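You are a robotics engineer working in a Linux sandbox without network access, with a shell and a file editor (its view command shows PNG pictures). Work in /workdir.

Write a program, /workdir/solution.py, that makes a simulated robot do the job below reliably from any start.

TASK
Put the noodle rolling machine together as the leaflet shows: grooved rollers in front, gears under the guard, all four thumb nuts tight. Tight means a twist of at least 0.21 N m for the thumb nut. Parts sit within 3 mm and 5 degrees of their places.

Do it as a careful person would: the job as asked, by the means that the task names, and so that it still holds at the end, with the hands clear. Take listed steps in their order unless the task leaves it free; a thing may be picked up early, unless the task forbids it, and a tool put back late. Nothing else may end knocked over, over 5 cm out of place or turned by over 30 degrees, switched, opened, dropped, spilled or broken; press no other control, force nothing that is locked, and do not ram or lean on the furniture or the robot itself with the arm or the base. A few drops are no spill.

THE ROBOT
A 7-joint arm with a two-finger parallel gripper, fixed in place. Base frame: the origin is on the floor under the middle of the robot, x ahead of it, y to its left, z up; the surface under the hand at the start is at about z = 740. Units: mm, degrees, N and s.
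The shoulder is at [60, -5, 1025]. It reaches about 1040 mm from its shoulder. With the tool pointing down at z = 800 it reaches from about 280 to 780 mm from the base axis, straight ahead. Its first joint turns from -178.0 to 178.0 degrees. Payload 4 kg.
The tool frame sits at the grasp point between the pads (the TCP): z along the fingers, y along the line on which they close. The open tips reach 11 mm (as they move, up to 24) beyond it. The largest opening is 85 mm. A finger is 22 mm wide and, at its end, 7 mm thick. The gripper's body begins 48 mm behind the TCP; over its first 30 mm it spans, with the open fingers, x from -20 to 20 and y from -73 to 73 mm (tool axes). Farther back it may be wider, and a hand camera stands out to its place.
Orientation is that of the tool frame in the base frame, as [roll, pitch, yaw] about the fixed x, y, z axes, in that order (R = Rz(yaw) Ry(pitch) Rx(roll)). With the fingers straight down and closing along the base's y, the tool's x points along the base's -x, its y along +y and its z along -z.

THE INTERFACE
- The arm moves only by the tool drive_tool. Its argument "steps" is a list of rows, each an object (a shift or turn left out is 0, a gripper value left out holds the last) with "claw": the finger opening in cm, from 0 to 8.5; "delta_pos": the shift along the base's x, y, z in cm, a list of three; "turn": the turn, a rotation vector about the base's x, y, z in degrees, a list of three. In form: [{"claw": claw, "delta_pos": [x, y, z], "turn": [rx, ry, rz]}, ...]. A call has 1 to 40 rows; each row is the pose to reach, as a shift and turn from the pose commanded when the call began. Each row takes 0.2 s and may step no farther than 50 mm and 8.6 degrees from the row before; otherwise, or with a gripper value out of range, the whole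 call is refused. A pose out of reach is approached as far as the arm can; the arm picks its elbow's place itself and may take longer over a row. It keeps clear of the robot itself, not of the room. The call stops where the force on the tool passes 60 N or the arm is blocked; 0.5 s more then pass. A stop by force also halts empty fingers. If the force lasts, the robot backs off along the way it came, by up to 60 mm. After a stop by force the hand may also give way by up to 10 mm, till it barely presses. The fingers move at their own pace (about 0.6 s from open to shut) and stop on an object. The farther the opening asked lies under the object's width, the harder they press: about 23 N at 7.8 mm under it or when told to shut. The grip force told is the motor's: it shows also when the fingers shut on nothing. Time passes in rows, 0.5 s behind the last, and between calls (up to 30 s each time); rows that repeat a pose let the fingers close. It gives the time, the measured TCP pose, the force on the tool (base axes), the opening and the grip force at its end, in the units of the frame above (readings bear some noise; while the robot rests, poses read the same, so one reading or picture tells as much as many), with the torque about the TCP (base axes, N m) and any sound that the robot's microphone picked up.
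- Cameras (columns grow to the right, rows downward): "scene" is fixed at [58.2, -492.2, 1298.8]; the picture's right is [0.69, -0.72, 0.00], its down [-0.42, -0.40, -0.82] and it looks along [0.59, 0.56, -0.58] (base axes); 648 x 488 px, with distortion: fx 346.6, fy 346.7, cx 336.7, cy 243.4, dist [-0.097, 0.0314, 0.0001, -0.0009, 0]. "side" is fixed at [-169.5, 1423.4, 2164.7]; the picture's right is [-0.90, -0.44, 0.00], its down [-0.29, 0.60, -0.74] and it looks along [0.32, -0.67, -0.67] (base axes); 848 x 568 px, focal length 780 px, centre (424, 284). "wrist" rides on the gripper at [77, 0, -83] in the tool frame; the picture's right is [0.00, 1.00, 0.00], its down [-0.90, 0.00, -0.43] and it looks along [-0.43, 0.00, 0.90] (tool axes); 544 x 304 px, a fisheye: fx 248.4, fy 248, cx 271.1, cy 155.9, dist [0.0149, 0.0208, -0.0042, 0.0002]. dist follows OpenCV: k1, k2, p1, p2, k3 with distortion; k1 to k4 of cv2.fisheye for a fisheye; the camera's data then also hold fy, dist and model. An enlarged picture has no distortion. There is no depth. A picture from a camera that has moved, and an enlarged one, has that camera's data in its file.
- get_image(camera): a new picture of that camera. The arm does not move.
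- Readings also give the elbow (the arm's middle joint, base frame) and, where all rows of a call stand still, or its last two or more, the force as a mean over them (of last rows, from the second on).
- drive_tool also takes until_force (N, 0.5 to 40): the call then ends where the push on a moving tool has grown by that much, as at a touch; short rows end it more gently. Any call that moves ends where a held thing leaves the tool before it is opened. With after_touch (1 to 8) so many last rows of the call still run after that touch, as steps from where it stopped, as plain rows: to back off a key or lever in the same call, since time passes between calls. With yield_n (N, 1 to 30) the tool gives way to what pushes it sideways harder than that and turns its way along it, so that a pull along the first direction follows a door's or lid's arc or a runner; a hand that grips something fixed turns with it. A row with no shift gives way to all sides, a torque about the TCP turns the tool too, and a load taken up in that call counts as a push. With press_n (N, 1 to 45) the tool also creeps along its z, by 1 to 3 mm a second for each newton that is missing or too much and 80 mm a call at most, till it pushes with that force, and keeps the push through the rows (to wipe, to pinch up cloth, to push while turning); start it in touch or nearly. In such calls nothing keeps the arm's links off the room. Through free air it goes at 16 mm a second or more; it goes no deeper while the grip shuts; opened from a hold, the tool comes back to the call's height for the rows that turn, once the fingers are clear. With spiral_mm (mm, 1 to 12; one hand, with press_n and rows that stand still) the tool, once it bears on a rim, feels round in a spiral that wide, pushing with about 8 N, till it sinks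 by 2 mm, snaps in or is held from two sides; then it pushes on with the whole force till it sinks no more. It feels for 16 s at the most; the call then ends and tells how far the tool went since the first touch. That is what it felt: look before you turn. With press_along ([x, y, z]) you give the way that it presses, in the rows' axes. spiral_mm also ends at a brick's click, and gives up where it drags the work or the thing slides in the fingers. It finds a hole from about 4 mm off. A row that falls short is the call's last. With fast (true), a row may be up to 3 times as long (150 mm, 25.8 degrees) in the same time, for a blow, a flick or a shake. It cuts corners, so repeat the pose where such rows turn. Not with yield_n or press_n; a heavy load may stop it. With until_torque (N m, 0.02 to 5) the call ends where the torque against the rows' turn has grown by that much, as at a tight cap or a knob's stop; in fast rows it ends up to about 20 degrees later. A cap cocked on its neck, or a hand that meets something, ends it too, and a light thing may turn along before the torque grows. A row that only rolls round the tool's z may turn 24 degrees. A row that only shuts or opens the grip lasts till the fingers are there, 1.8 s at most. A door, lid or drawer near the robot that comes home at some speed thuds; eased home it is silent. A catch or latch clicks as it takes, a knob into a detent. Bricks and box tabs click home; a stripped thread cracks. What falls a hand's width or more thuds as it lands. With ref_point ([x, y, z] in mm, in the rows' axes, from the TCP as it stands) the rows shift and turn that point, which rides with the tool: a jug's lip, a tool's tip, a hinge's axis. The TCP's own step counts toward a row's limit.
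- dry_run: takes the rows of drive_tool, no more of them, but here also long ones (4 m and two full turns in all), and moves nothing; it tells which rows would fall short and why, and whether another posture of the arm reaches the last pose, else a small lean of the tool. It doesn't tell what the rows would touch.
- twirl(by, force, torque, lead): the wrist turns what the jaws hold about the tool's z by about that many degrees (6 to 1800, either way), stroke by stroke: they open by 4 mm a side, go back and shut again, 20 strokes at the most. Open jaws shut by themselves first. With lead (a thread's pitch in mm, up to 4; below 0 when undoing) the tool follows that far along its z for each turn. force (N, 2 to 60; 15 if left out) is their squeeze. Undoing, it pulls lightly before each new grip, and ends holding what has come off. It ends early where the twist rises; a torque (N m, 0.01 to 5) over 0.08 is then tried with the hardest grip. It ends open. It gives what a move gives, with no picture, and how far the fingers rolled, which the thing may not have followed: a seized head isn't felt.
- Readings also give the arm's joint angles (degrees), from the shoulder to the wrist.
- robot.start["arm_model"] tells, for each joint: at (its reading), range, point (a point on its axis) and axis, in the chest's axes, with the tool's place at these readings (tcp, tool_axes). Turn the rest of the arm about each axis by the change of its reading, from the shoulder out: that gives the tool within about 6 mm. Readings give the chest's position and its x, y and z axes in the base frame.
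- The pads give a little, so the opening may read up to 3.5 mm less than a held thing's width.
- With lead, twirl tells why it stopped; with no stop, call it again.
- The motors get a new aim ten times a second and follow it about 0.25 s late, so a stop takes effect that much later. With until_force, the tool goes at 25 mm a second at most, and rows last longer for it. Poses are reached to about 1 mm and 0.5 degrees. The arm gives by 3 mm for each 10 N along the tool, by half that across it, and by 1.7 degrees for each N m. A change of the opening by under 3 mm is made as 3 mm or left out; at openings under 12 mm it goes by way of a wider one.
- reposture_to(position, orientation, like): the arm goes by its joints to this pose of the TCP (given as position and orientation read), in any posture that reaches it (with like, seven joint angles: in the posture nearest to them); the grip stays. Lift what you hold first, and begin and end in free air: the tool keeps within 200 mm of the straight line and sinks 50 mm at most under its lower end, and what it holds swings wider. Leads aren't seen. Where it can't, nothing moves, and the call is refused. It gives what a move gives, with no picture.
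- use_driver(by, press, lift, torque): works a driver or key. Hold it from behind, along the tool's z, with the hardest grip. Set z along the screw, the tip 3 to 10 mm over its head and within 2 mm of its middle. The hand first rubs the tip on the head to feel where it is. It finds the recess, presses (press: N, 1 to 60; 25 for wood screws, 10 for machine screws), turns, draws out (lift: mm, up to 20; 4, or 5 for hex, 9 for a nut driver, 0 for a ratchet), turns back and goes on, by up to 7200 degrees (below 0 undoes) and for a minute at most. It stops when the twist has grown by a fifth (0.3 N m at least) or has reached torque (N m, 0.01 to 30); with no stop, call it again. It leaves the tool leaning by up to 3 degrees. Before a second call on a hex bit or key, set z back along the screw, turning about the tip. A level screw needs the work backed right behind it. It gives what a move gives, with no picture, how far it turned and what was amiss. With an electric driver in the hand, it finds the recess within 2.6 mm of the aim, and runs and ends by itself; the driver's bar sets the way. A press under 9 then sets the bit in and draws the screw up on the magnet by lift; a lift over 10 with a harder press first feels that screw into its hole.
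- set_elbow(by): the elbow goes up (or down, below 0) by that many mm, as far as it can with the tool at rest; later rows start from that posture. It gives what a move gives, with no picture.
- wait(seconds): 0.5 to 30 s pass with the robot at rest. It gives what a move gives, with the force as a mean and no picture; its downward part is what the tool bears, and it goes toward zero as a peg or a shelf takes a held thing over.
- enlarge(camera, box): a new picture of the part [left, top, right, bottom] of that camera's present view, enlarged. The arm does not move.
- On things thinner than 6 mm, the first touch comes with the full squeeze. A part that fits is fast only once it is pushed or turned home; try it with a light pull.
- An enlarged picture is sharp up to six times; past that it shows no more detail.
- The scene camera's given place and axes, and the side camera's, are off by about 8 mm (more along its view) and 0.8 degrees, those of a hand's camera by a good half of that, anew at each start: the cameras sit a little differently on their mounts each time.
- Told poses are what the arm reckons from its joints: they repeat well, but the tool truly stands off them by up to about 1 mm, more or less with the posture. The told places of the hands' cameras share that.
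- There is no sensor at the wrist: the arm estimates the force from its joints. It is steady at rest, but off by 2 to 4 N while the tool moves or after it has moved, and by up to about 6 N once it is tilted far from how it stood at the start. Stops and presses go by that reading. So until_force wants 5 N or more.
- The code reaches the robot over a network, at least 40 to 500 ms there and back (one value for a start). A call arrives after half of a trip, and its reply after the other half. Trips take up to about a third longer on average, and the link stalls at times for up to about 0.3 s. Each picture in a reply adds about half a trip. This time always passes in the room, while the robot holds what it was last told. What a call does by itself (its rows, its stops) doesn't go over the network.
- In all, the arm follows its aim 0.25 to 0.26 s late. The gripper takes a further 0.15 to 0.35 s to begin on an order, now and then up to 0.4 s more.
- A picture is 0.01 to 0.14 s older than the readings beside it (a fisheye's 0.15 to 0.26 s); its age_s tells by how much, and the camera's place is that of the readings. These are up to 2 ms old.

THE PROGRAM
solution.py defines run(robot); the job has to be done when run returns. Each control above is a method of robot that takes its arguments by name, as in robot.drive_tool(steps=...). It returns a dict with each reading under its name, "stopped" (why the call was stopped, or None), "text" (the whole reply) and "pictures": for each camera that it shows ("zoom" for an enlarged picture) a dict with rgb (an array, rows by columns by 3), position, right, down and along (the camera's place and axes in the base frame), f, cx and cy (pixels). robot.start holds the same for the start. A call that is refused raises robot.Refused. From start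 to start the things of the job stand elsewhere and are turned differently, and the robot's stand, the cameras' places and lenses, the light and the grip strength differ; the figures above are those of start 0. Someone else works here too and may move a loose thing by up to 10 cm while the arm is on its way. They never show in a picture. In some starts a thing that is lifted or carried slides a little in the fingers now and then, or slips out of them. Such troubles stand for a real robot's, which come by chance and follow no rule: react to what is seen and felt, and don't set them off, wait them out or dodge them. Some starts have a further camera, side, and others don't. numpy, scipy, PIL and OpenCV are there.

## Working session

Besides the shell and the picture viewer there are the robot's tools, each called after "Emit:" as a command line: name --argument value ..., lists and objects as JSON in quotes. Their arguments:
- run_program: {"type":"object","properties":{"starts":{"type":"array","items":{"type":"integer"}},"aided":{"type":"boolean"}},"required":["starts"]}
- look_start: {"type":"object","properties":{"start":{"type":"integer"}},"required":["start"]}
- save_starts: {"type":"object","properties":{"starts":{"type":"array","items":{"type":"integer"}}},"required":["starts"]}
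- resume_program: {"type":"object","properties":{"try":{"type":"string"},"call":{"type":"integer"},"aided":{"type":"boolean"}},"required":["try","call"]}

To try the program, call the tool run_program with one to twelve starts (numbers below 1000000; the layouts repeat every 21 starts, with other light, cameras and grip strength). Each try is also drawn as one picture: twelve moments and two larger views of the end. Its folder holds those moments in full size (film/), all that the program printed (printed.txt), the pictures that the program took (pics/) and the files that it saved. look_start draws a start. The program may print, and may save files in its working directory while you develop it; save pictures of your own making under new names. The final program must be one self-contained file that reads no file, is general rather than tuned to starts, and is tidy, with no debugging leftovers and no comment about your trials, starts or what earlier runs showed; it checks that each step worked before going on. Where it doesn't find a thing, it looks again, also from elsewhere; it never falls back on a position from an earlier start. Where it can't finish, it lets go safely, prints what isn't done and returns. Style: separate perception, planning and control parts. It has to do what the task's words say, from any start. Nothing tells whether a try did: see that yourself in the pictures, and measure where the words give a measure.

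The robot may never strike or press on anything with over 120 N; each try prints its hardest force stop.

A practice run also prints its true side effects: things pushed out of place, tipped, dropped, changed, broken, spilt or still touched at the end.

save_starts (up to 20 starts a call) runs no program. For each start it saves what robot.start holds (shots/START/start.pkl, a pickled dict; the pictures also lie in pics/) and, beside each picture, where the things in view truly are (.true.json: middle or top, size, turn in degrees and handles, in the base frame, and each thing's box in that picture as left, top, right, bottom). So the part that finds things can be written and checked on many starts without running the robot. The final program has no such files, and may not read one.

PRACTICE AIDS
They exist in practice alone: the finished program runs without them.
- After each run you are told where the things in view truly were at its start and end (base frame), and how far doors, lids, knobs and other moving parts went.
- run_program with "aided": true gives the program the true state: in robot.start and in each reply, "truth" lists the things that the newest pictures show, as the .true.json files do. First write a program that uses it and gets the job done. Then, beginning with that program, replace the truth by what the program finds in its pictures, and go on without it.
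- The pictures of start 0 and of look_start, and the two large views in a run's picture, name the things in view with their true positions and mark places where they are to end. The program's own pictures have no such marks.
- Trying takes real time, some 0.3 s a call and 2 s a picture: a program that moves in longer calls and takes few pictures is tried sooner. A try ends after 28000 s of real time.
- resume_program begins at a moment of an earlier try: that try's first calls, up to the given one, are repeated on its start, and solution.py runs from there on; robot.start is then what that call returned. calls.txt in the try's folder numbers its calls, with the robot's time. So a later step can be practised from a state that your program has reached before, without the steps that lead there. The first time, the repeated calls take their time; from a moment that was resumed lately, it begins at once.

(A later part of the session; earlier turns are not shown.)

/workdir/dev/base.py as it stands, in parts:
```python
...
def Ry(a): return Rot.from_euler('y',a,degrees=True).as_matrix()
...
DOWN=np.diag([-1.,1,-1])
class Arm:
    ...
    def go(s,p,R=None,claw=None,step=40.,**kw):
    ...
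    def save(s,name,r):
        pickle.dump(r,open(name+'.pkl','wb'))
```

View /workdir/pics/scenes0.png

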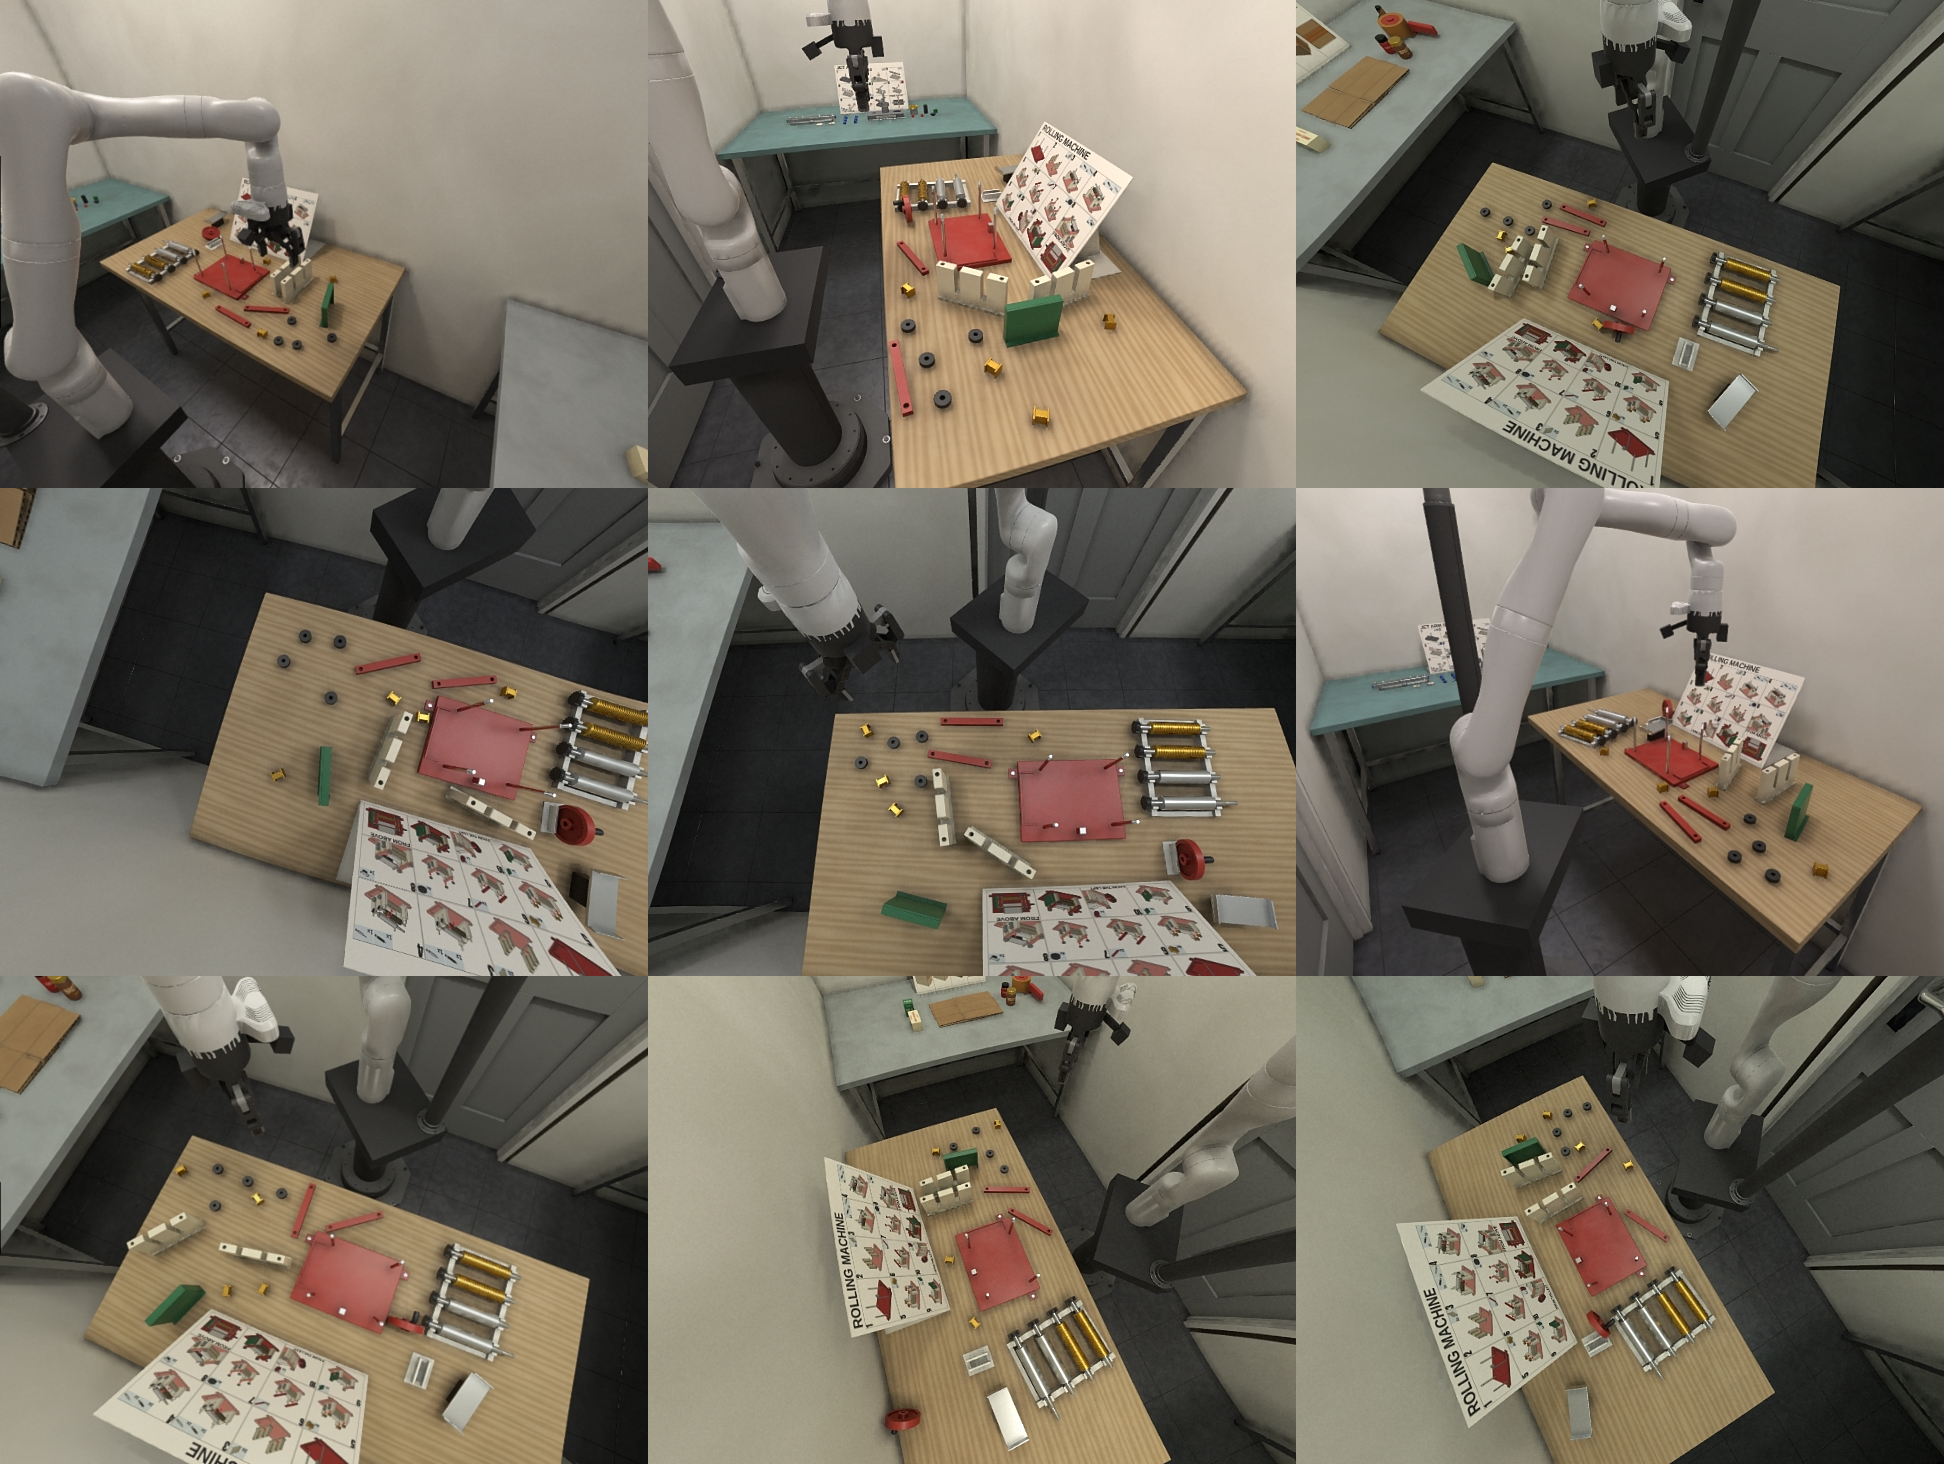

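View /workdir/pics/scenes1.png

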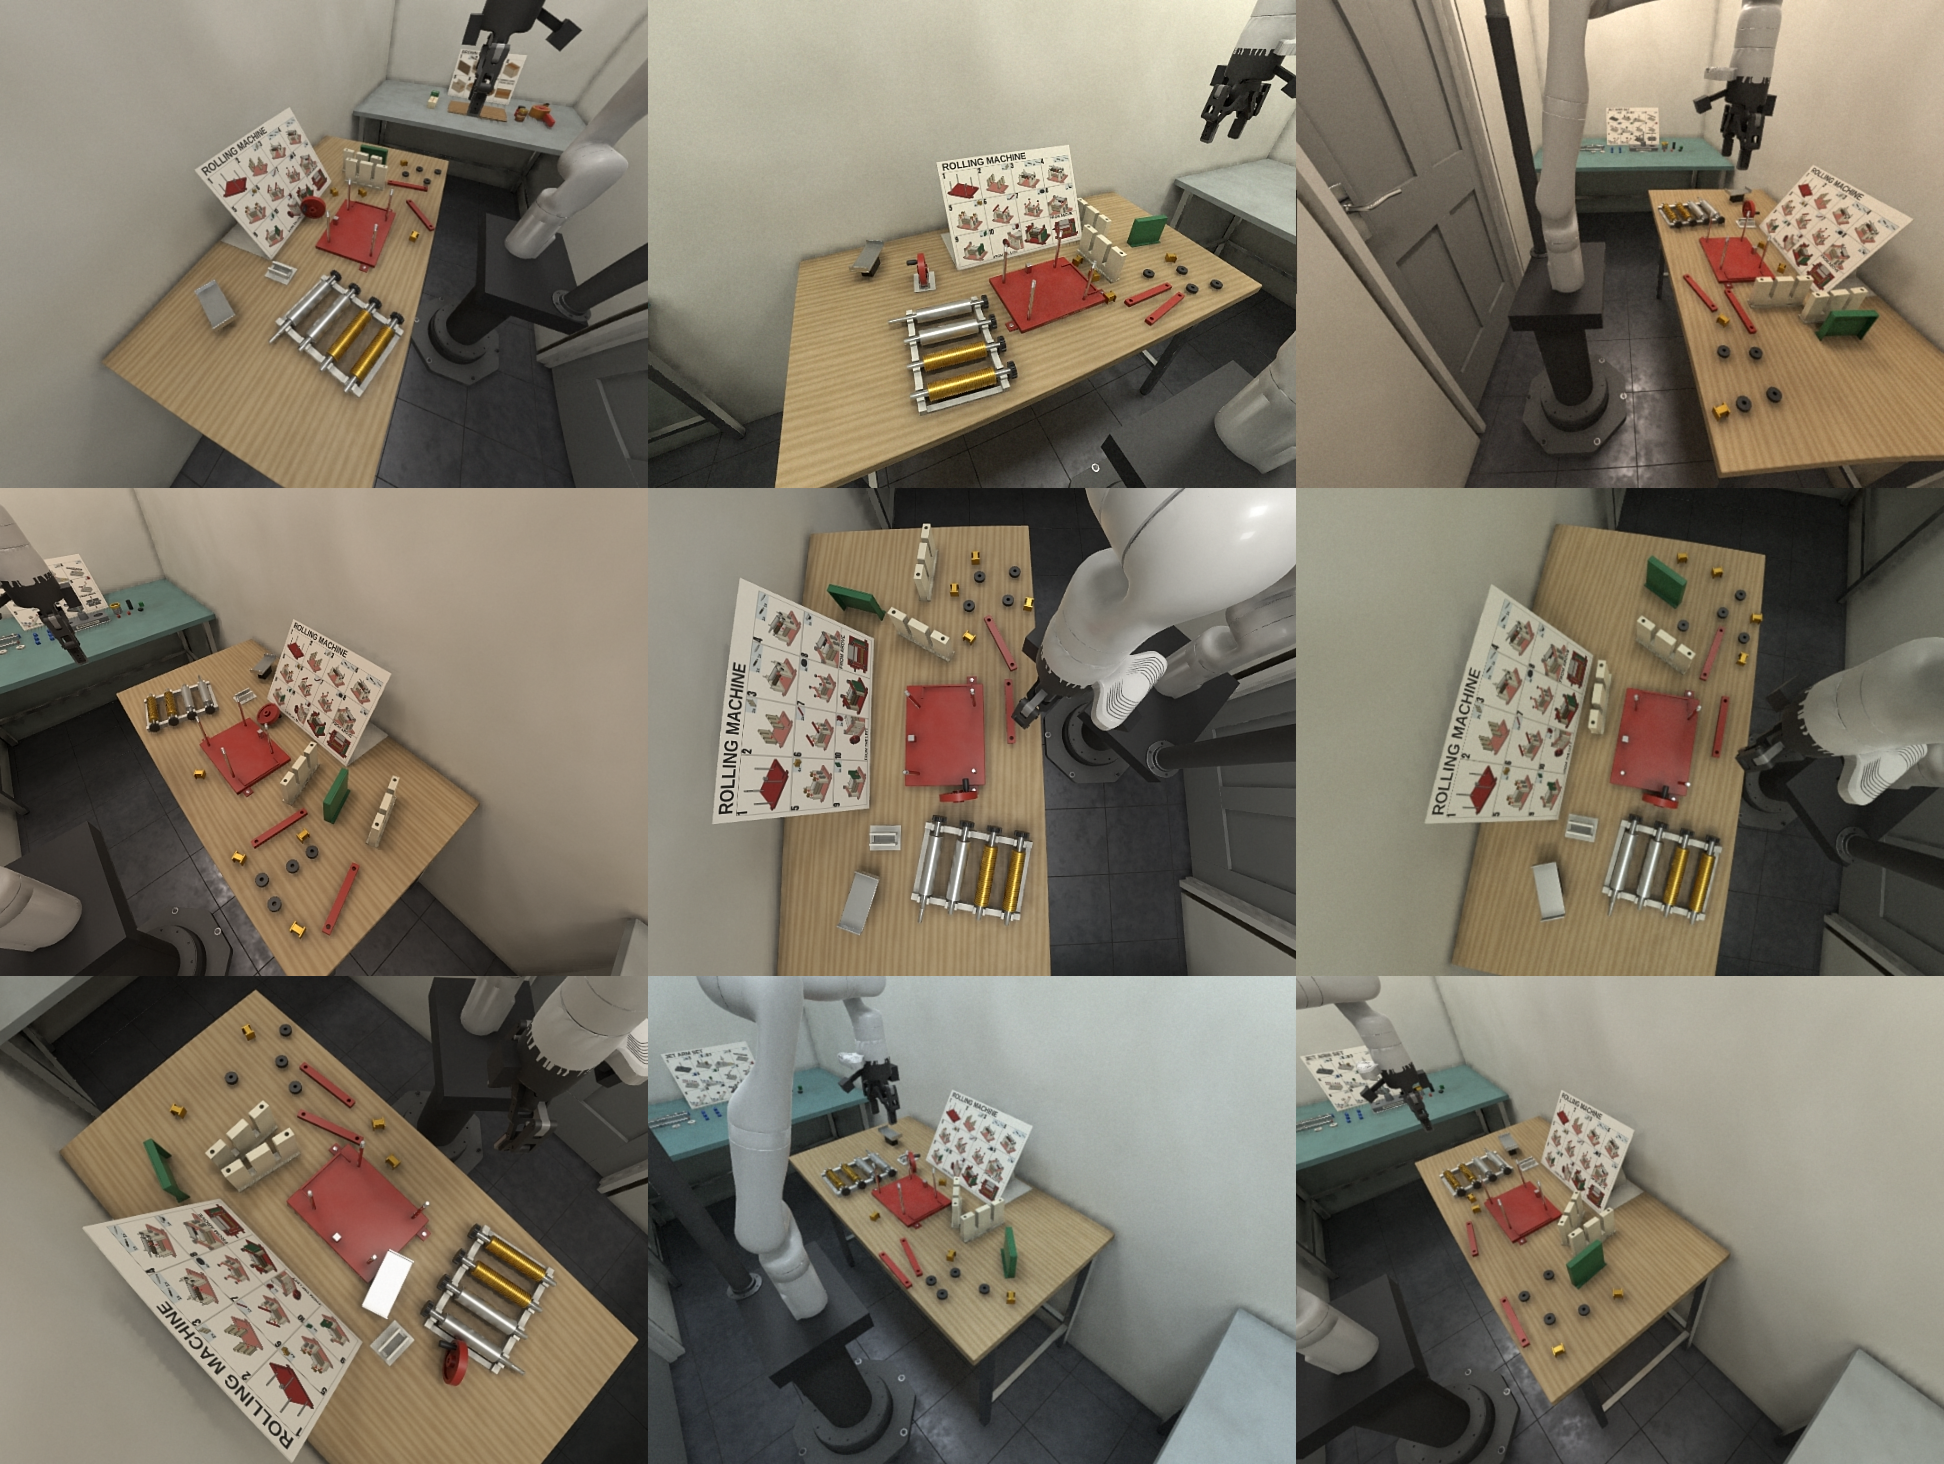

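```bash
cd /workdir && python3 - <<'EOF'
import json,glob,pickle
for i in range(20):
    T={}
    for c in ('scene','wrist','side'):
        try: t=json.load(open(f'shots/{i}/pics/000_{c}.true.json'))['things']
        except Exception as e: print(e); continue
        for k in t: T[(k['name'],tuple(k['centre']))]=k
    s=pickle.load(open(f'shots/{i}/start.pkl','rb'))
    print(i,len(T),s['position'],s['chest position'],s['arm_model']['point'][1],list(s['pictures']))
    for k in T.values():
        if k['name'] in('hand wheel','feed table','drive roller','gear guard'): print('    ',k['name'],k['centre'],k['yaw'],k['tilt'],k['foot_top_z'])
EOF
cat dev/base.py > solution.py; cat >> solution.py <<'EOF'
def run(robot):
    a=Arm(robot)
    r=a.go([500,130,1100],DOWN)
    r=a.go([600,100,960],Ry(-25)@DOWN)
    r=robot.get_image(camera='wrist'); print(r['text'])
    r=a.go([620,100,1030],Ry(-50)@DOWN)
    r=robot.get_image(camera='wrist'); print(r['text'])
    for j in range(3):
      for i in range(4):
        x0=938-648+i*33+j*5; y0=168-i*4+j*27
        robot.enlarge(camera='scene',box=[x0-5,y0-6,x0+49,y0+35])
EOF
```

```text
0 16 [479.2, 154.4, 1129.3] [-0.1, 0.1, 1024.8] [59.7, -5.4, 0.0] ['scene', 'wrist', 'side']
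     drive roller [528.0, 348.0, 764.0] -107.0 9 [746.0, 782.0]
     gear guard [566.0, -238.0, 786.0] -90.0 0 [740.0, 832.0]
     feed table [747.0, 487.0, 771.0] -39.0 0 [740.0, 802.0]
     hand wheel [852.0, 386.0, 782.0] -55.0 83 [735.0, 829.0]
1 16 [259.4, -273.2, 1115.1] [-0.1, -0.1, 1024.9] [55.6, -3.2, 0.0] ['scene', 'wrist', 'side']
     drive roller [522.0, 348.0, 764.0] -70.0 9 [746.0, 782.0]
     gear guard [769.0, -354.0, 786.0] -67.0 0 [740.0, 832.0]
     feed table [630.0, 388.0, 771.0] -92.0 0 [740.0, 802.0]
     hand wheel [854.0, 369.0, 782.0] -72.0 112 [727.0, 836.0]
2 16 [464.9, -256.3, 1062.6] [0.0, -0.2, 1024.7] [58.7, -5.2, 0.0] ['scene', 'wrist', 'side']
     drive roller [614.0, 488.0, 764.0] -87.0 9 [746.0, 782.0]
     gear guard [615.0, -295.0, 786.0] 109.0 0 [740.0, 832.0]
     feed table [867.0, 519.0, 771.0] 6.0 0 [740.0, 802.0]
     hand wheel [767.0, 453.0, 754.0] -86.0 65 [711.0, 797.0]
3 16 [345.8, 147.5, 1131.4] [0.0, 0.1, 1024.9] [61.4, -5.2, 0.0] ['scene', 'wrist', 'side']
     drive roller [591.0, 432.0, 764.0] -96.0 9 [746.0, 782.0]
     gear guard [610.0, -221.0, 786.0] -90.0 0 [740.0, 832.0]
     feed table [806.0, 492.0, 771.0] 13.0 0 [740.0, 802.0]
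     hand wheel [395.0, 291.0, 782.0] 4.0 53 [723.0, 841.0]
4 16 [242.5, 287.6, 1114.1] [0.0, -0.2, 1024.7] [64.5, -2.9, 0.0] ['scene', 'wrist', 'side']
     drive roller [142.0, 743.0, 764.0] -44.0 9 [746.0, 782.0]
     gear guard [718.0, 292.0, 786.0] -170.0 0 [740.0, 832.0]
     feed table [233.0, 866.0, 771.0] -160.0 0 [740.0, 802.0]
     hand wheel [420.0, 611.0, 782.0] -126.0 172 [735.0, 829.0]
5 16 [376.2, 2.8, 1138.9] [0.0, 0.0, 1024.7] [55.0, 2.0, 0.0] ['scene', 'wrist', 'side']
     drive roller [785.0, -13.0, 764.0] -136.0 9 [746.0, 782.0]
     gear guard [437.0, -556.0, 786.0] -122.0 0 [740.0, 832.0]
     feed table [965.0, -164.0, 771.0] -40.0 0 [740.0, 802.0]
     hand wheel [809.0, -127.0, 786.0] -127.0 2 [742.0, 829.0]
6 16 [108.2, -447.2, 1053.0] [0.0, 0.0, 1024.8] [54.7, -0.6, 0.0] ['scene', 'wrist', 'side']
     drive roller [706.0, -108.0, 764.0] -137.0 9 [746.0, 782.0]
     gear guard [402.0, -691.0, 786.0] 121.0 0 [740.0, 832.0]
     feed table [897.0, -236.0, 771.0] 38.0 0 [740.0, 802.0]
     hand wheel [766.0, -219.0, 786.0] -135.0 2 [742.0, 829.0]
7 16 [428.8, 333.2, 1064.4] [0.0, -0.2, 1024.9] [63.5, -4.1, 0.0] ['scene', 'wrist', 'side']
     drive roller [118.0, 763.0, 764.0] -26.0 9 [746.0, 782.0]
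     gear guard [688.0, 219.0, 786.0] -30.0 0 [740.0, 832.0]
     feed table [307.0, 636.0, 771.0] 57.0 0 [740.0, 802.0]
     hand wheel [345.0, 816.0, 782.0] -157.0 96 [736.0, 828.0]
8 16 [414.1, 173.6, 1070.6] [-0.1, -0.1, 1024.8] [59.1, -5.3, 0.0] ['scene', 'wrist', 'side']
     drive roller [158.0, 737.0, 764.0] -46.0 9 [746.0, 782.0]
     gear guard [769.0, 382.0, 786.0] 113.0 0 [740.0, 832.0]
     feed table [235.0, 844.0, 771.0] 26.0 0 [740.0, 802.0]
     hand wheel [277.0, 630.0, 782.0] 47.0 23 [727.0, 837.0]
9 16 [451.2, -89.9, 1082.0] [0.1, -0.1, 1024.8] [61.5, -5.2, 0.0] ['scene', 'wrist', 'side']
     drive roller [222.0, 581.0, 764.0] -37.0 9 [746.0, 782.0]
     gear guard [681.0, 91.0, 786.0] -51.0 0 [740.0, 832.0]
     feed table [256.0, 689.0, 771.0] -41.0 0 [740.0, 802.0]
     hand wheel [475.0, 815.0, 782.0] -65.0 121 [724.0, 840.0]
10 16 [291.2, 238.4, 1146.9] [-0.1, -0.1, 1024.7] [63.8, -3.8, 0.0] ['scene', 'wrist', 'side']
     drive roller [148.0, 686.0, 764.0] -40.0 9 [746.0, 782.0]
     gear guard [640.0, 244.0, 786.0] -51.0 0 [740.0, 832.0]
     feed table [253.0, 884.0, 771.0] 114.0 0 [740.0, 802.0]
     hand wheel [261.0, 652.0, 782.0] 57.0 125 [722.0, 841.0]
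11 16 [358.1, 114.9, 1148.2] [-0.2, -0.0, 1024.9] [61.0, -5.3, 0.0] ['scene', 'wrist', 'side']
     drive roller [577.0, 444.0, 764.0] -106.0 9 [746.0, 782.0]
     gear guard [629.0, -246.0, 786.0] -88.0 0 [740.0, 832.0]
     feed table [764.0, 540.0, 771.0] 153.0 0 [740.0, 802.0]
     hand wheel [710.0, 147.0, 782.0] -71.0 62 [725.0, 839.0]
12 16 [419.5, -177.2, 1141.9] [0.2, -0.0, 1024.9] [58.9, -5.3, 0.0] ['scene', 'wrist', 'side']
     drive roller [528.0, 414.0, 764.0] -96.0 9 [746.0, 782.0]
     gear guard [565.0, -279.0, 786.0] 170.0 0 [740.0, 832.0]
     feed table [771.0, 547.0, 771.0] 152.0 0 [740.0, 802.0]
     hand wheel [666.0, 430.0, 786.0] -101.0 2 [742.0, 829.0]
13 16 [456.0, -92.2, 1144.3] [0.0, 0.0, 1024.8] [61.0, -5.3, 0.0] ['scene', 'wrist', 'side']
     drive roller [616.0, 433.0, 764.0] -81.0 9 [746.0, 782.0]
     gear guard [762.0, -248.0, 786.0] 86.0 0 [740.0, 832.0]
     feed table [792.0, 555.0, 771.0] 14.0 0 [740.0, 802.0]
     hand wheel [781.0, 373.0, 782.0] -176.0 94 [737.0, 827.0]
14 16 [371.1, 272.4, 1143.8] [-0.1, 0.0, 1024.5] [63.4, -4.1, 0.0] ['scene', 'wrist', 'side']
     drive roller [636.0, 479.0, 764.0] -104.0 9 [746.0, 782.0]
     gear guard [700.0, -187.0, 786.0] -67.0 0 [740.0, 832.0]
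     feed table [881.0, 449.0, 771.0] -151.0 0 [740.0, 802.0]
     hand wheel [752.0, 213.0, 754.0] 160.0 65 [711.0, 797.0]
15 16 [242.3, 347.7, 1041.7] [0.1, -0.0, 1024.7] [64.7, -2.7, 0.0] ['scene', 'wrist', 'side']
     drive roller [176.0, 727.0, 764.0] -57.0 9 [746.0, 782.0]
     gear guard [751.0, 407.0, 786.0] -63.0 0 [740.0, 832.0]
     feed table [238.0, 873.0, 771.0] 117.0 0 [740.0, 802.0]
     hand wheel [250.0, 560.0, 782.0] 139.0 49 [723.0, 841.0]
16 16 [329.8, 320.2, 1053.9] [-0.0, -0.3, 1024.7] [64.0, -3.6, 0.0] ['scene', 'wrist', 'side']
     drive roller [245.0, 650.0, 764.0] -51.0 9 [746.0, 782.0]
     gear guard [753.0, 165.0, 786.0] 104.0 0 [740.0, 832.0]
     feed table [299.0, 812.0, 771.0] 157.0 0 [740.0, 802.0]
     hand wheel [325.0, 487.0, 782.0] 131.0 8 [735.0, 829.0]
17 16 [188.6, 418.9, 1048.0] [0.0, -0.1, 1024.8] [65.1, -1.6, 0.0] ['scene', 'wrist', 'side']
     drive roller [138.0, 751.0, 764.0] -34.0 9 [746.0, 782.0]
     gear guard [765.0, 418.0, 786.0] 28.0 0 [740.0, 832.0]
     feed table [311.0, 641.0, 771.0] 63.0 0 [740.0, 802.0]
     hand wheel [196.0, 784.0, 782.0] 164.0 98 [735.0, 829.0]
18 16 [429.2, 129.4, 1097.8] [0.1, -0.1, 1025.0] [57.8, -4.9, 0.0] ['scene', 'wrist', 'side']
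     drive roller [533.0, 460.0, 764.0] -93.0 9 [746.0, 782.0]
     gear guard [542.0, -248.0, 786.0] 141.0 0 [740.0, 832.0]
     feed table [672.0, 598.0, 771.0] 90.0 0 [740.0, 802.0]
     hand wheel [623.0, 333.0, 782.0] 162.0 8 [735.0, 829.0]
19 16 [461.7, 287.6, 1094.9] [0.0, 0.0, 1024.9] [62.7, -4.7, 0.0] ['scene', 'wrist', 'side']
     drive roller [651.0, 523.0, 764.0] -88.0 9 [746.0, 782.0]
     gear guard [632.0, -181.0, 786.0] -82.0 0 [740.0, 832.0]
     feed table [737.0, 571.0, 771.0] -97.0 0 [740.0, 802.0]
     hand wheel [966.0, 426.0, 782.0] -121.0 143 [723.0, 841.0]
```

Emit:
run_program --starts '[12]' --aided true

```text
start 12: the program ran to its end; ended at 10 s after 17 calls; force stops 0; side effects: none; picture: runs/004_start12/film.png
truly, at the start (base frame, mm): side frame middle [537.0, -59.0, 787.0], turned -90.0 degrees; clamp bar middle [331.0, -108.0, 746.0], turned 11.0 degrees; side frame middle [681.0, -138.0, 787.0], turned -92.0 degrees; clamp bar middle [384.0, -105.0, 746.0], turned 0.0 degrees; grooved roller middle [342.0, 420.0, 764.0], turned -96.0 degrees; grooved roller middle [403.0, 413.0, 764.0], turned -96.0 degrees; smooth roller middle [465.0, 406.0, 764.0], turned -96.0 degrees; drive roller middle [528.0, 414.0, 764.0], turned -96.0 degrees; bearing block middle [497.0, -13.0, 751.0], turned -10.0 degrees; bearing block middle [415.0, 4.0, 751.0], turned -91.0 degrees; bearing block middle [566.0, -9.0, 751.0], turned -70.0 degrees; bearing block middle [464.0, -284.0, 751.0], turned 55.0 degrees; gear guard middle [565.0, -279.0, 786.0], turned 170.0 degrees; feed table middle [771.0, 547.0, 771.0], turned 152.0 degrees; hand wheel middle [666.0, 430.0, 786.0], turned -101.0 degrees; thumb nut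 middle [347.0, -229.0, 747.0], turned -96.0 degrees
truly, at the end (base frame, mm): side frame middle [537.0, -59.0, 787.0], turned -90.0 degrees; clamp bar middle [331.0, -108.0, 746.0], turned 11.0 degrees; side frame middle [681.0, -138.0, 787.0], turned -92.0 degrees; clamp bar middle [384.0, -105.0, 746.0], turned 0.0 degrees; grooved roller middle [342.0, 420.0, 764.0], turned -96.0 degrees; grooved roller middle [403.0, 413.0, 764.0], turned -96.0 degrees; smooth roller middle [465.0, 406.0, 764.0], turned -96.0 degrees; drive roller middle [528.0, 414.0, 764.0], turned -96.0 degrees; bearing block middle [497.0, -13.0, 751.0], turned -10.0 degrees; bearing block middle [415.0, 4.0, 751.0], turned -91.0 degrees; bearing block middle [566.0, -9.0, 751.0], turned -70.0 degrees; bearing block middle [464.0, -284.0, 751.0], turned 55.0 degrees; gear guard middle [565.0, -279.0, 786.0], turned 170.0 degrees; feed table middle [771.0, 547.0, 771.0], turned 152.0 degrees; hand wheel middle [666.0, 430.0, 786.0], turned -101.0 degrees; thumb nut middle [347.0, -229.0, 747.0], turned -96.0 degrees
taken
taken
```

```bash
cd /workdir && ls runs/004_start12/pics; python3 - <<'EOF'
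from PIL import Image
import glob
fs=sorted(glob.glob('/workdir/runs/004_start12/pics/*zoom.png'))
ims=[Image.open(f) for f in fs]
for k in range(3):
    W=Image.new('RGB',(648*2,488*2))
    for j in range(4):
        W.paste(ims[k*4+j],((j%2)*648,(j//2)*488))
    W.save(f'/workdir/pics/leaf{k}.png')
EOF
```

```text
000_scene.json
000_scene.png
000_side.json
000_side.png
000_wrist.json
000_wrist.png
003_wrist.json
003_wrist.png
006_wrist.json
006_wrist.png
007_zoom.json
007_zoom.png
008_zoom.json
008_zoom.png
009_zoom.json
009_zoom.png
010_zoom.json
010_zoom.png
011_zoom.json
011_zoom.png
012_zoom.json
012_zoom.png
013_zoom.json
013_zoom.png
014_zoom.json
014_zoom.png
015_zoom.json
015_zoom.png
016_zoom.json
016_zoom.png
017_zoom.json
017_zoom.png
018_zoom.json
018_zoom.png
```

View /workdir/pics/leaf0.png

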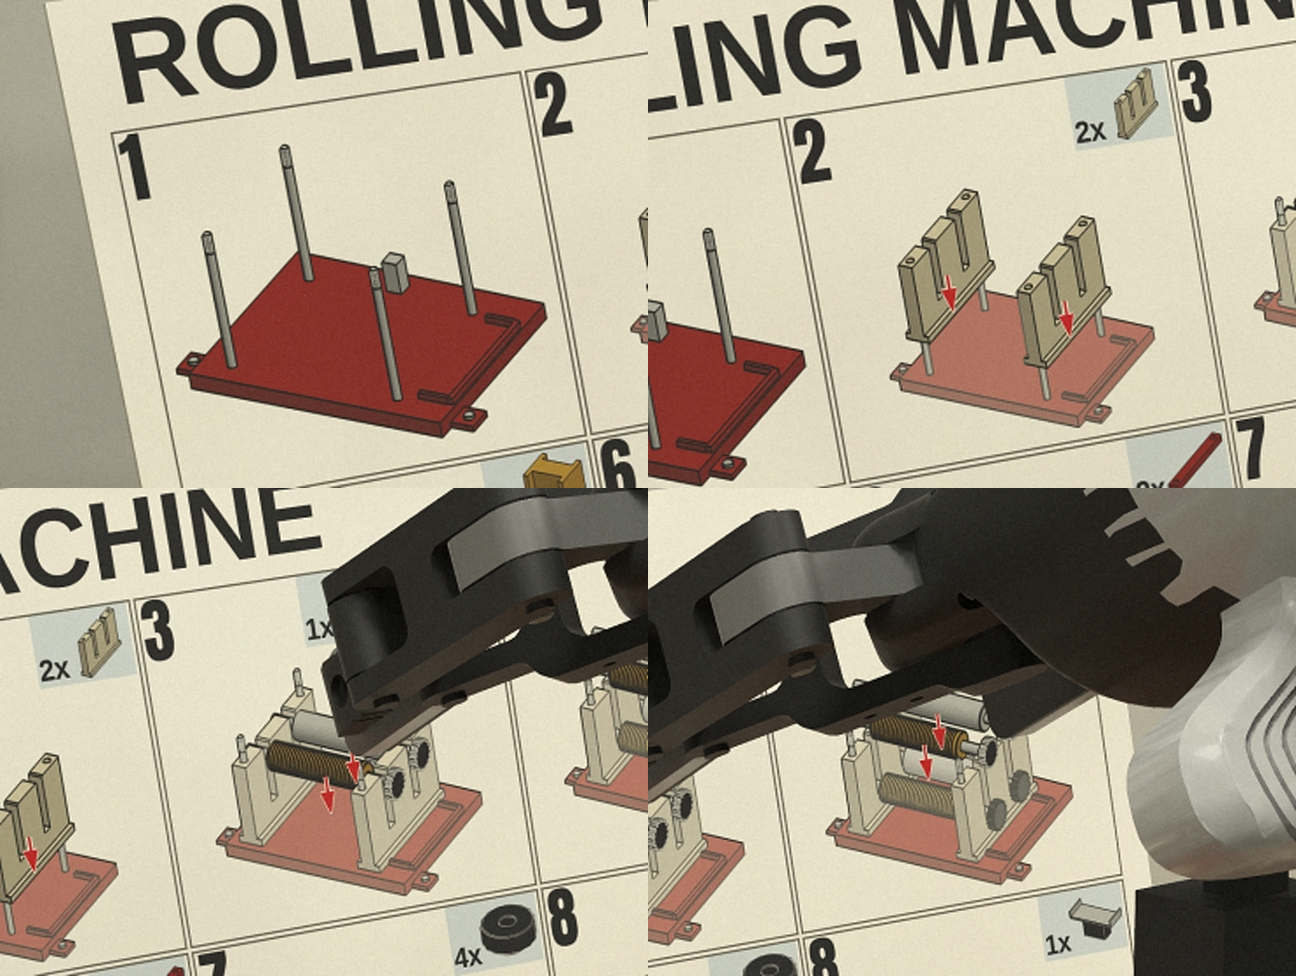

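```bash
cd /workdir && cat dev/base.py > solution.py; cat >> solution.py <<'EOF'
def run(robot):
    a=Arm(robot)
    for j in range(3):
      for i in range(4):
        x0=938-648+i*33+j*5; y0=168-i*4+j*30
        robot.enlarge(camera='scene',box=[x0-5,y0-4,x0+49,y0+37])
    for b in ([225,245,333,326],[250,245,304,286],[192,235,246,276],[340,255,448,336],[410,230,480,283],[470,205,524,246],[430,220,484,261],[490,260,544,301],[240,290,380,400],[335,290,389,331]):
        robot.enlarge(camera='scene',box=b)
EOF
```

```text
(no output)
```

Emit:
run_program --starts '[12]' --aided true

```text
start 12: the program ran to its end; ended at 6 s after 22 calls; force stops 0; side effects: none; picture: runs/005_start12/film.png
truly, at the start (base frame, mm): side frame middle [537.0, -59.0, 787.0], turned -90.0 degrees; clamp bar middle [331.0, -108.0, 746.0], turned 11.0 degrees; side frame middle [681.0, -138.0, 787.0], turned -92.0 degrees; clamp bar middle [384.0, -105.0, 746.0], turned 0.0 degrees; grooved roller middle [342.0, 420.0, 764.0], turned -96.0 degrees; grooved roller middle [403.0, 413.0, 764.0], turned -96.0 degrees; smooth roller middle [465.0, 406.0, 764.0], turned -96.0 degrees; drive roller middle [528.0, 414.0, 764.0], turned -96.0 degrees; bearing block middle [497.0, -13.0, 751.0], turned -10.0 degrees; bearing block middle [415.0, 4.0, 751.0], turned -91.0 degrees; bearing block middle [566.0, -9.0, 751.0], turned -70.0 degrees; bearing block middle [464.0, -284.0, 751.0], turned 55.0 degrees; gear guard middle [565.0, -279.0, 786.0], turned 170.0 degrees; feed table middle [771.0, 547.0, 771.0], turned 152.0 degrees; hand wheel middle [666.0, 430.0, 786.0], turned -101.0 degrees; thumb nut middle [347.0, -229.0, 747.0], turned -96.0 degrees
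truly, at the end (base frame, mm): side frame middle [537.0, -59.0, 787.0], turned -90.0 degrees; clamp bar middle [331.0, -108.0, 746.0], turned 11.0 degrees; side frame middle [681.0, -138.0, 787.0], turned -92.0 degrees; clamp bar middle [384.0, -105.0, 746.0], turned 0.0 degrees; grooved roller middle [342.0, 420.0, 764.0], turned -96.0 degrees; grooved roller middle [403.0, 413.0, 764.0], turned -96.0 degrees; smooth roller middle [465.0, 406.0, 764.0], turned -96.0 degrees; drive roller middle [528.0, 414.0, 764.0], turned -96.0 degrees; bearing block middle [497.0, -13.0, 751.0], turned -10.0 degrees; bearing block middle [415.0, 4.0, 751.0], turned -91.0 degrees; bearing block middle [566.0, -9.0, 751.0], turned -70.0 degrees; bearing block middle [464.0, -284.0, 751.0], turned 55.0 degrees; gear guard middle [565.0, -279.0, 786.0], turned 170.0 degrees; feed table middle [771.0, 547.0, 771.0], turned 152.0 degrees; hand wheel middle [666.0, 430.0, 786.0], turned -101.0 degrees; thumb nut middle [347.0, -229.0, 747.0], turned -96.0 degrees
```

```bash
cd /workdir && cat > dev/mont.py <<'EOF'
import sys
from PIL import Image
def mont(fs,out,cols=2,scale=1.0,rot=False):
    ims=[Image.open(f).convert('RGB') if isinstance(f,str) else Image.fromarray(f) for f in fs]
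    if rot: ims=[i.rotate(180) for i in ims]
    if scale!=1: ims=[i.resize((int(i.width*scale),int(i.height*scale)),Image.LANCZOS) for i in ims]
    w=max(i.width for i in ims); h=max(i.height for i in ims)
    rows=(len(ims)+cols-1)//cols
    W=Image.new('RGB',(w*cols,h*rows))
    for j,i in enumerate(ims): W.paste(i,((j%cols)*w,(j//cols)*h))
    W.save(out)
if __name__=='__main__':
    mont(sys.argv[4:],sys.argv[1],int(sys.argv[2]),float(sys.argv[3]))
EOF
d=$(ls -d runs/* | tail -1); echo $d; python3 dev/mont.py pics/leaf0.png 2 1 $d/pics/00{3,4,5,6}_zoom.png;  python3 dev/mont.py pics/leaf1.png 2 1 $d/pics/0{07,08,09,10}_zoom.png; python3 dev/mont.py pics/leaf2.png 2 1 $d/pics/0{11,12,14,15}_zoom.png
```

```text
runs/005_start12
```

View /workdir/pics/leaf0.png

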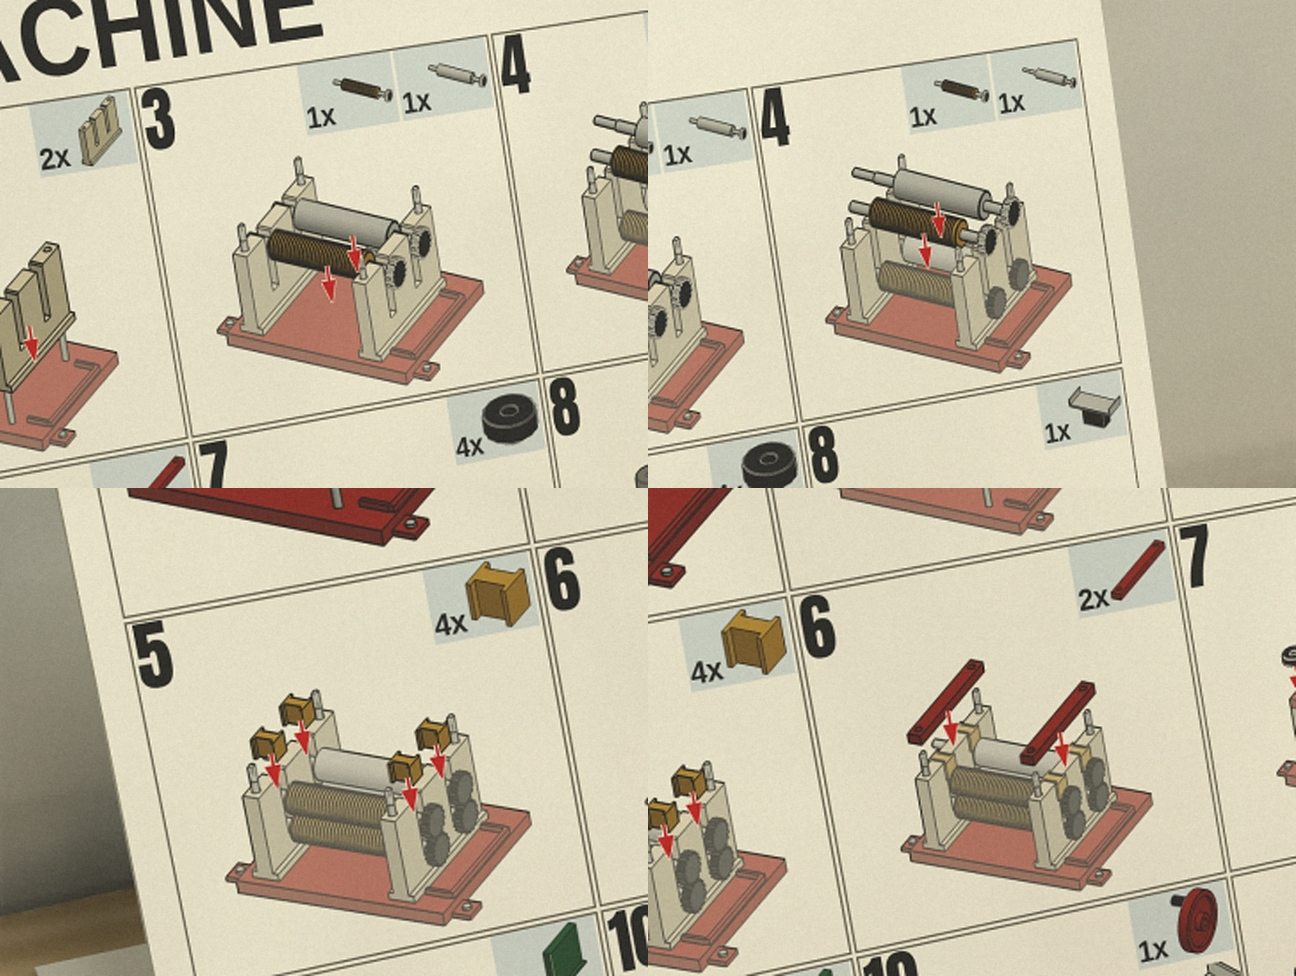

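View /workdir/pics/leaf1.png

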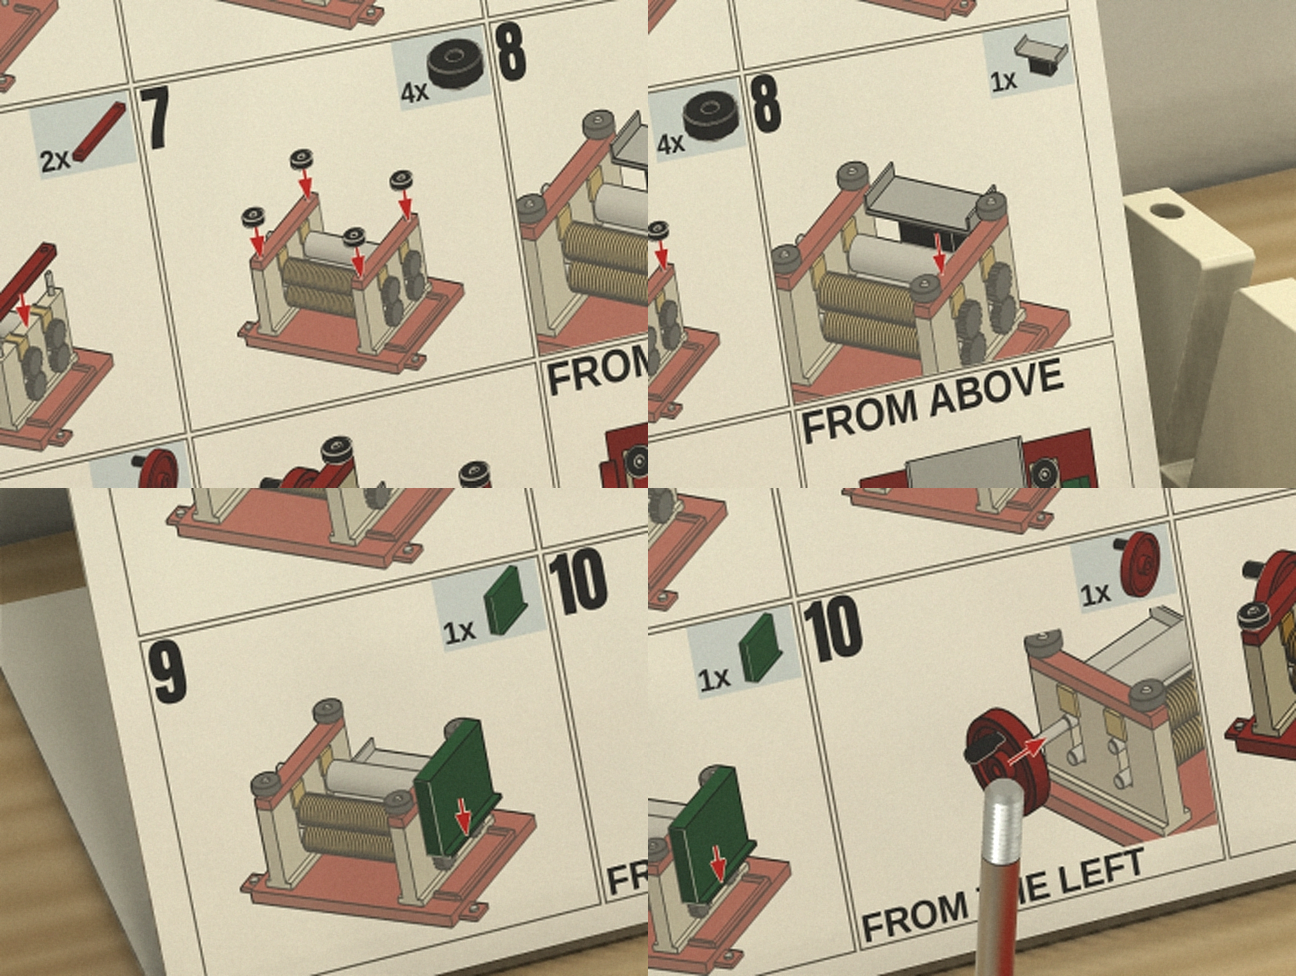

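View /workdir/pics/leaf2.png

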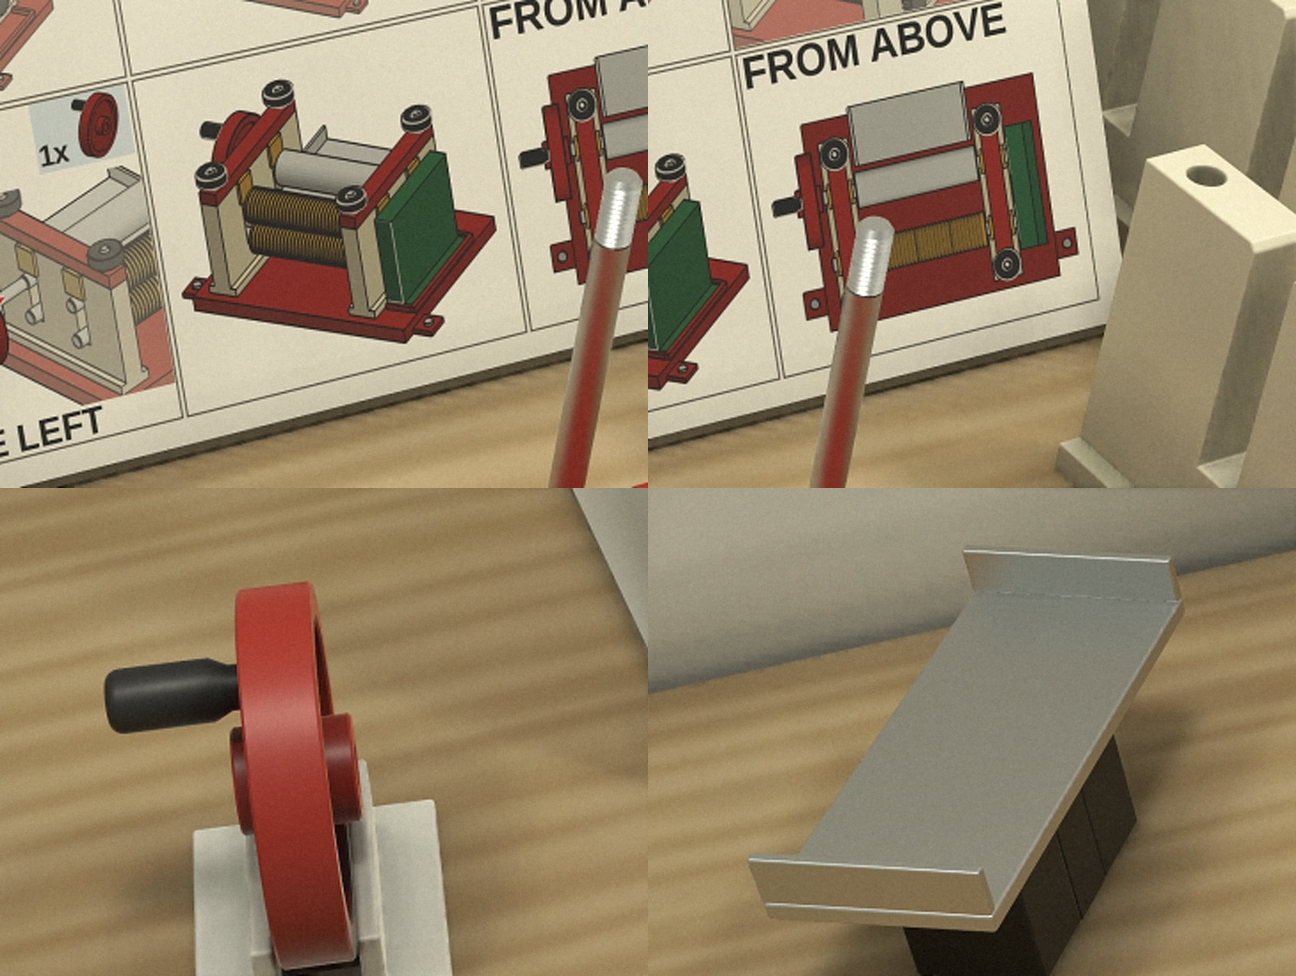

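```bash
cd /workdir && d=runs/005_start12; python3 dev/mont.py pics/a.png 2 1 $d/pics/0{16,17,18,19}_zoom.png;  python3 dev/mont.py pics/b.png 2 1 $d/pics/0{20,21,22,13}_zoom.png
```

```text
Traceback (most recent call last):
  File "/workdir/dev/mont.py", line 13, in <module>
    mont(sys.argv[4:],sys.argv[1],int(sys.argv[2]),float(sys.argv[3]))
    ~~~~^^^^^^^^^^^^^^^^^^^^^^^^^^^^^^^^^^^^^^^^^^^^^^^^^^^^^^^^^^^^^^
  File "/workdir/dev/mont.py", line 4, in mont
    ims=[Image.open(f).convert('RGB') if isinstance(f,str) else Image.fromarray(f) for f in fs]
         ~~~~~~~~~~^^^
FileNotFoundError: [Errno 2] No such file or directory: 'runs/005_start12/pics/020_zoom.png'
```

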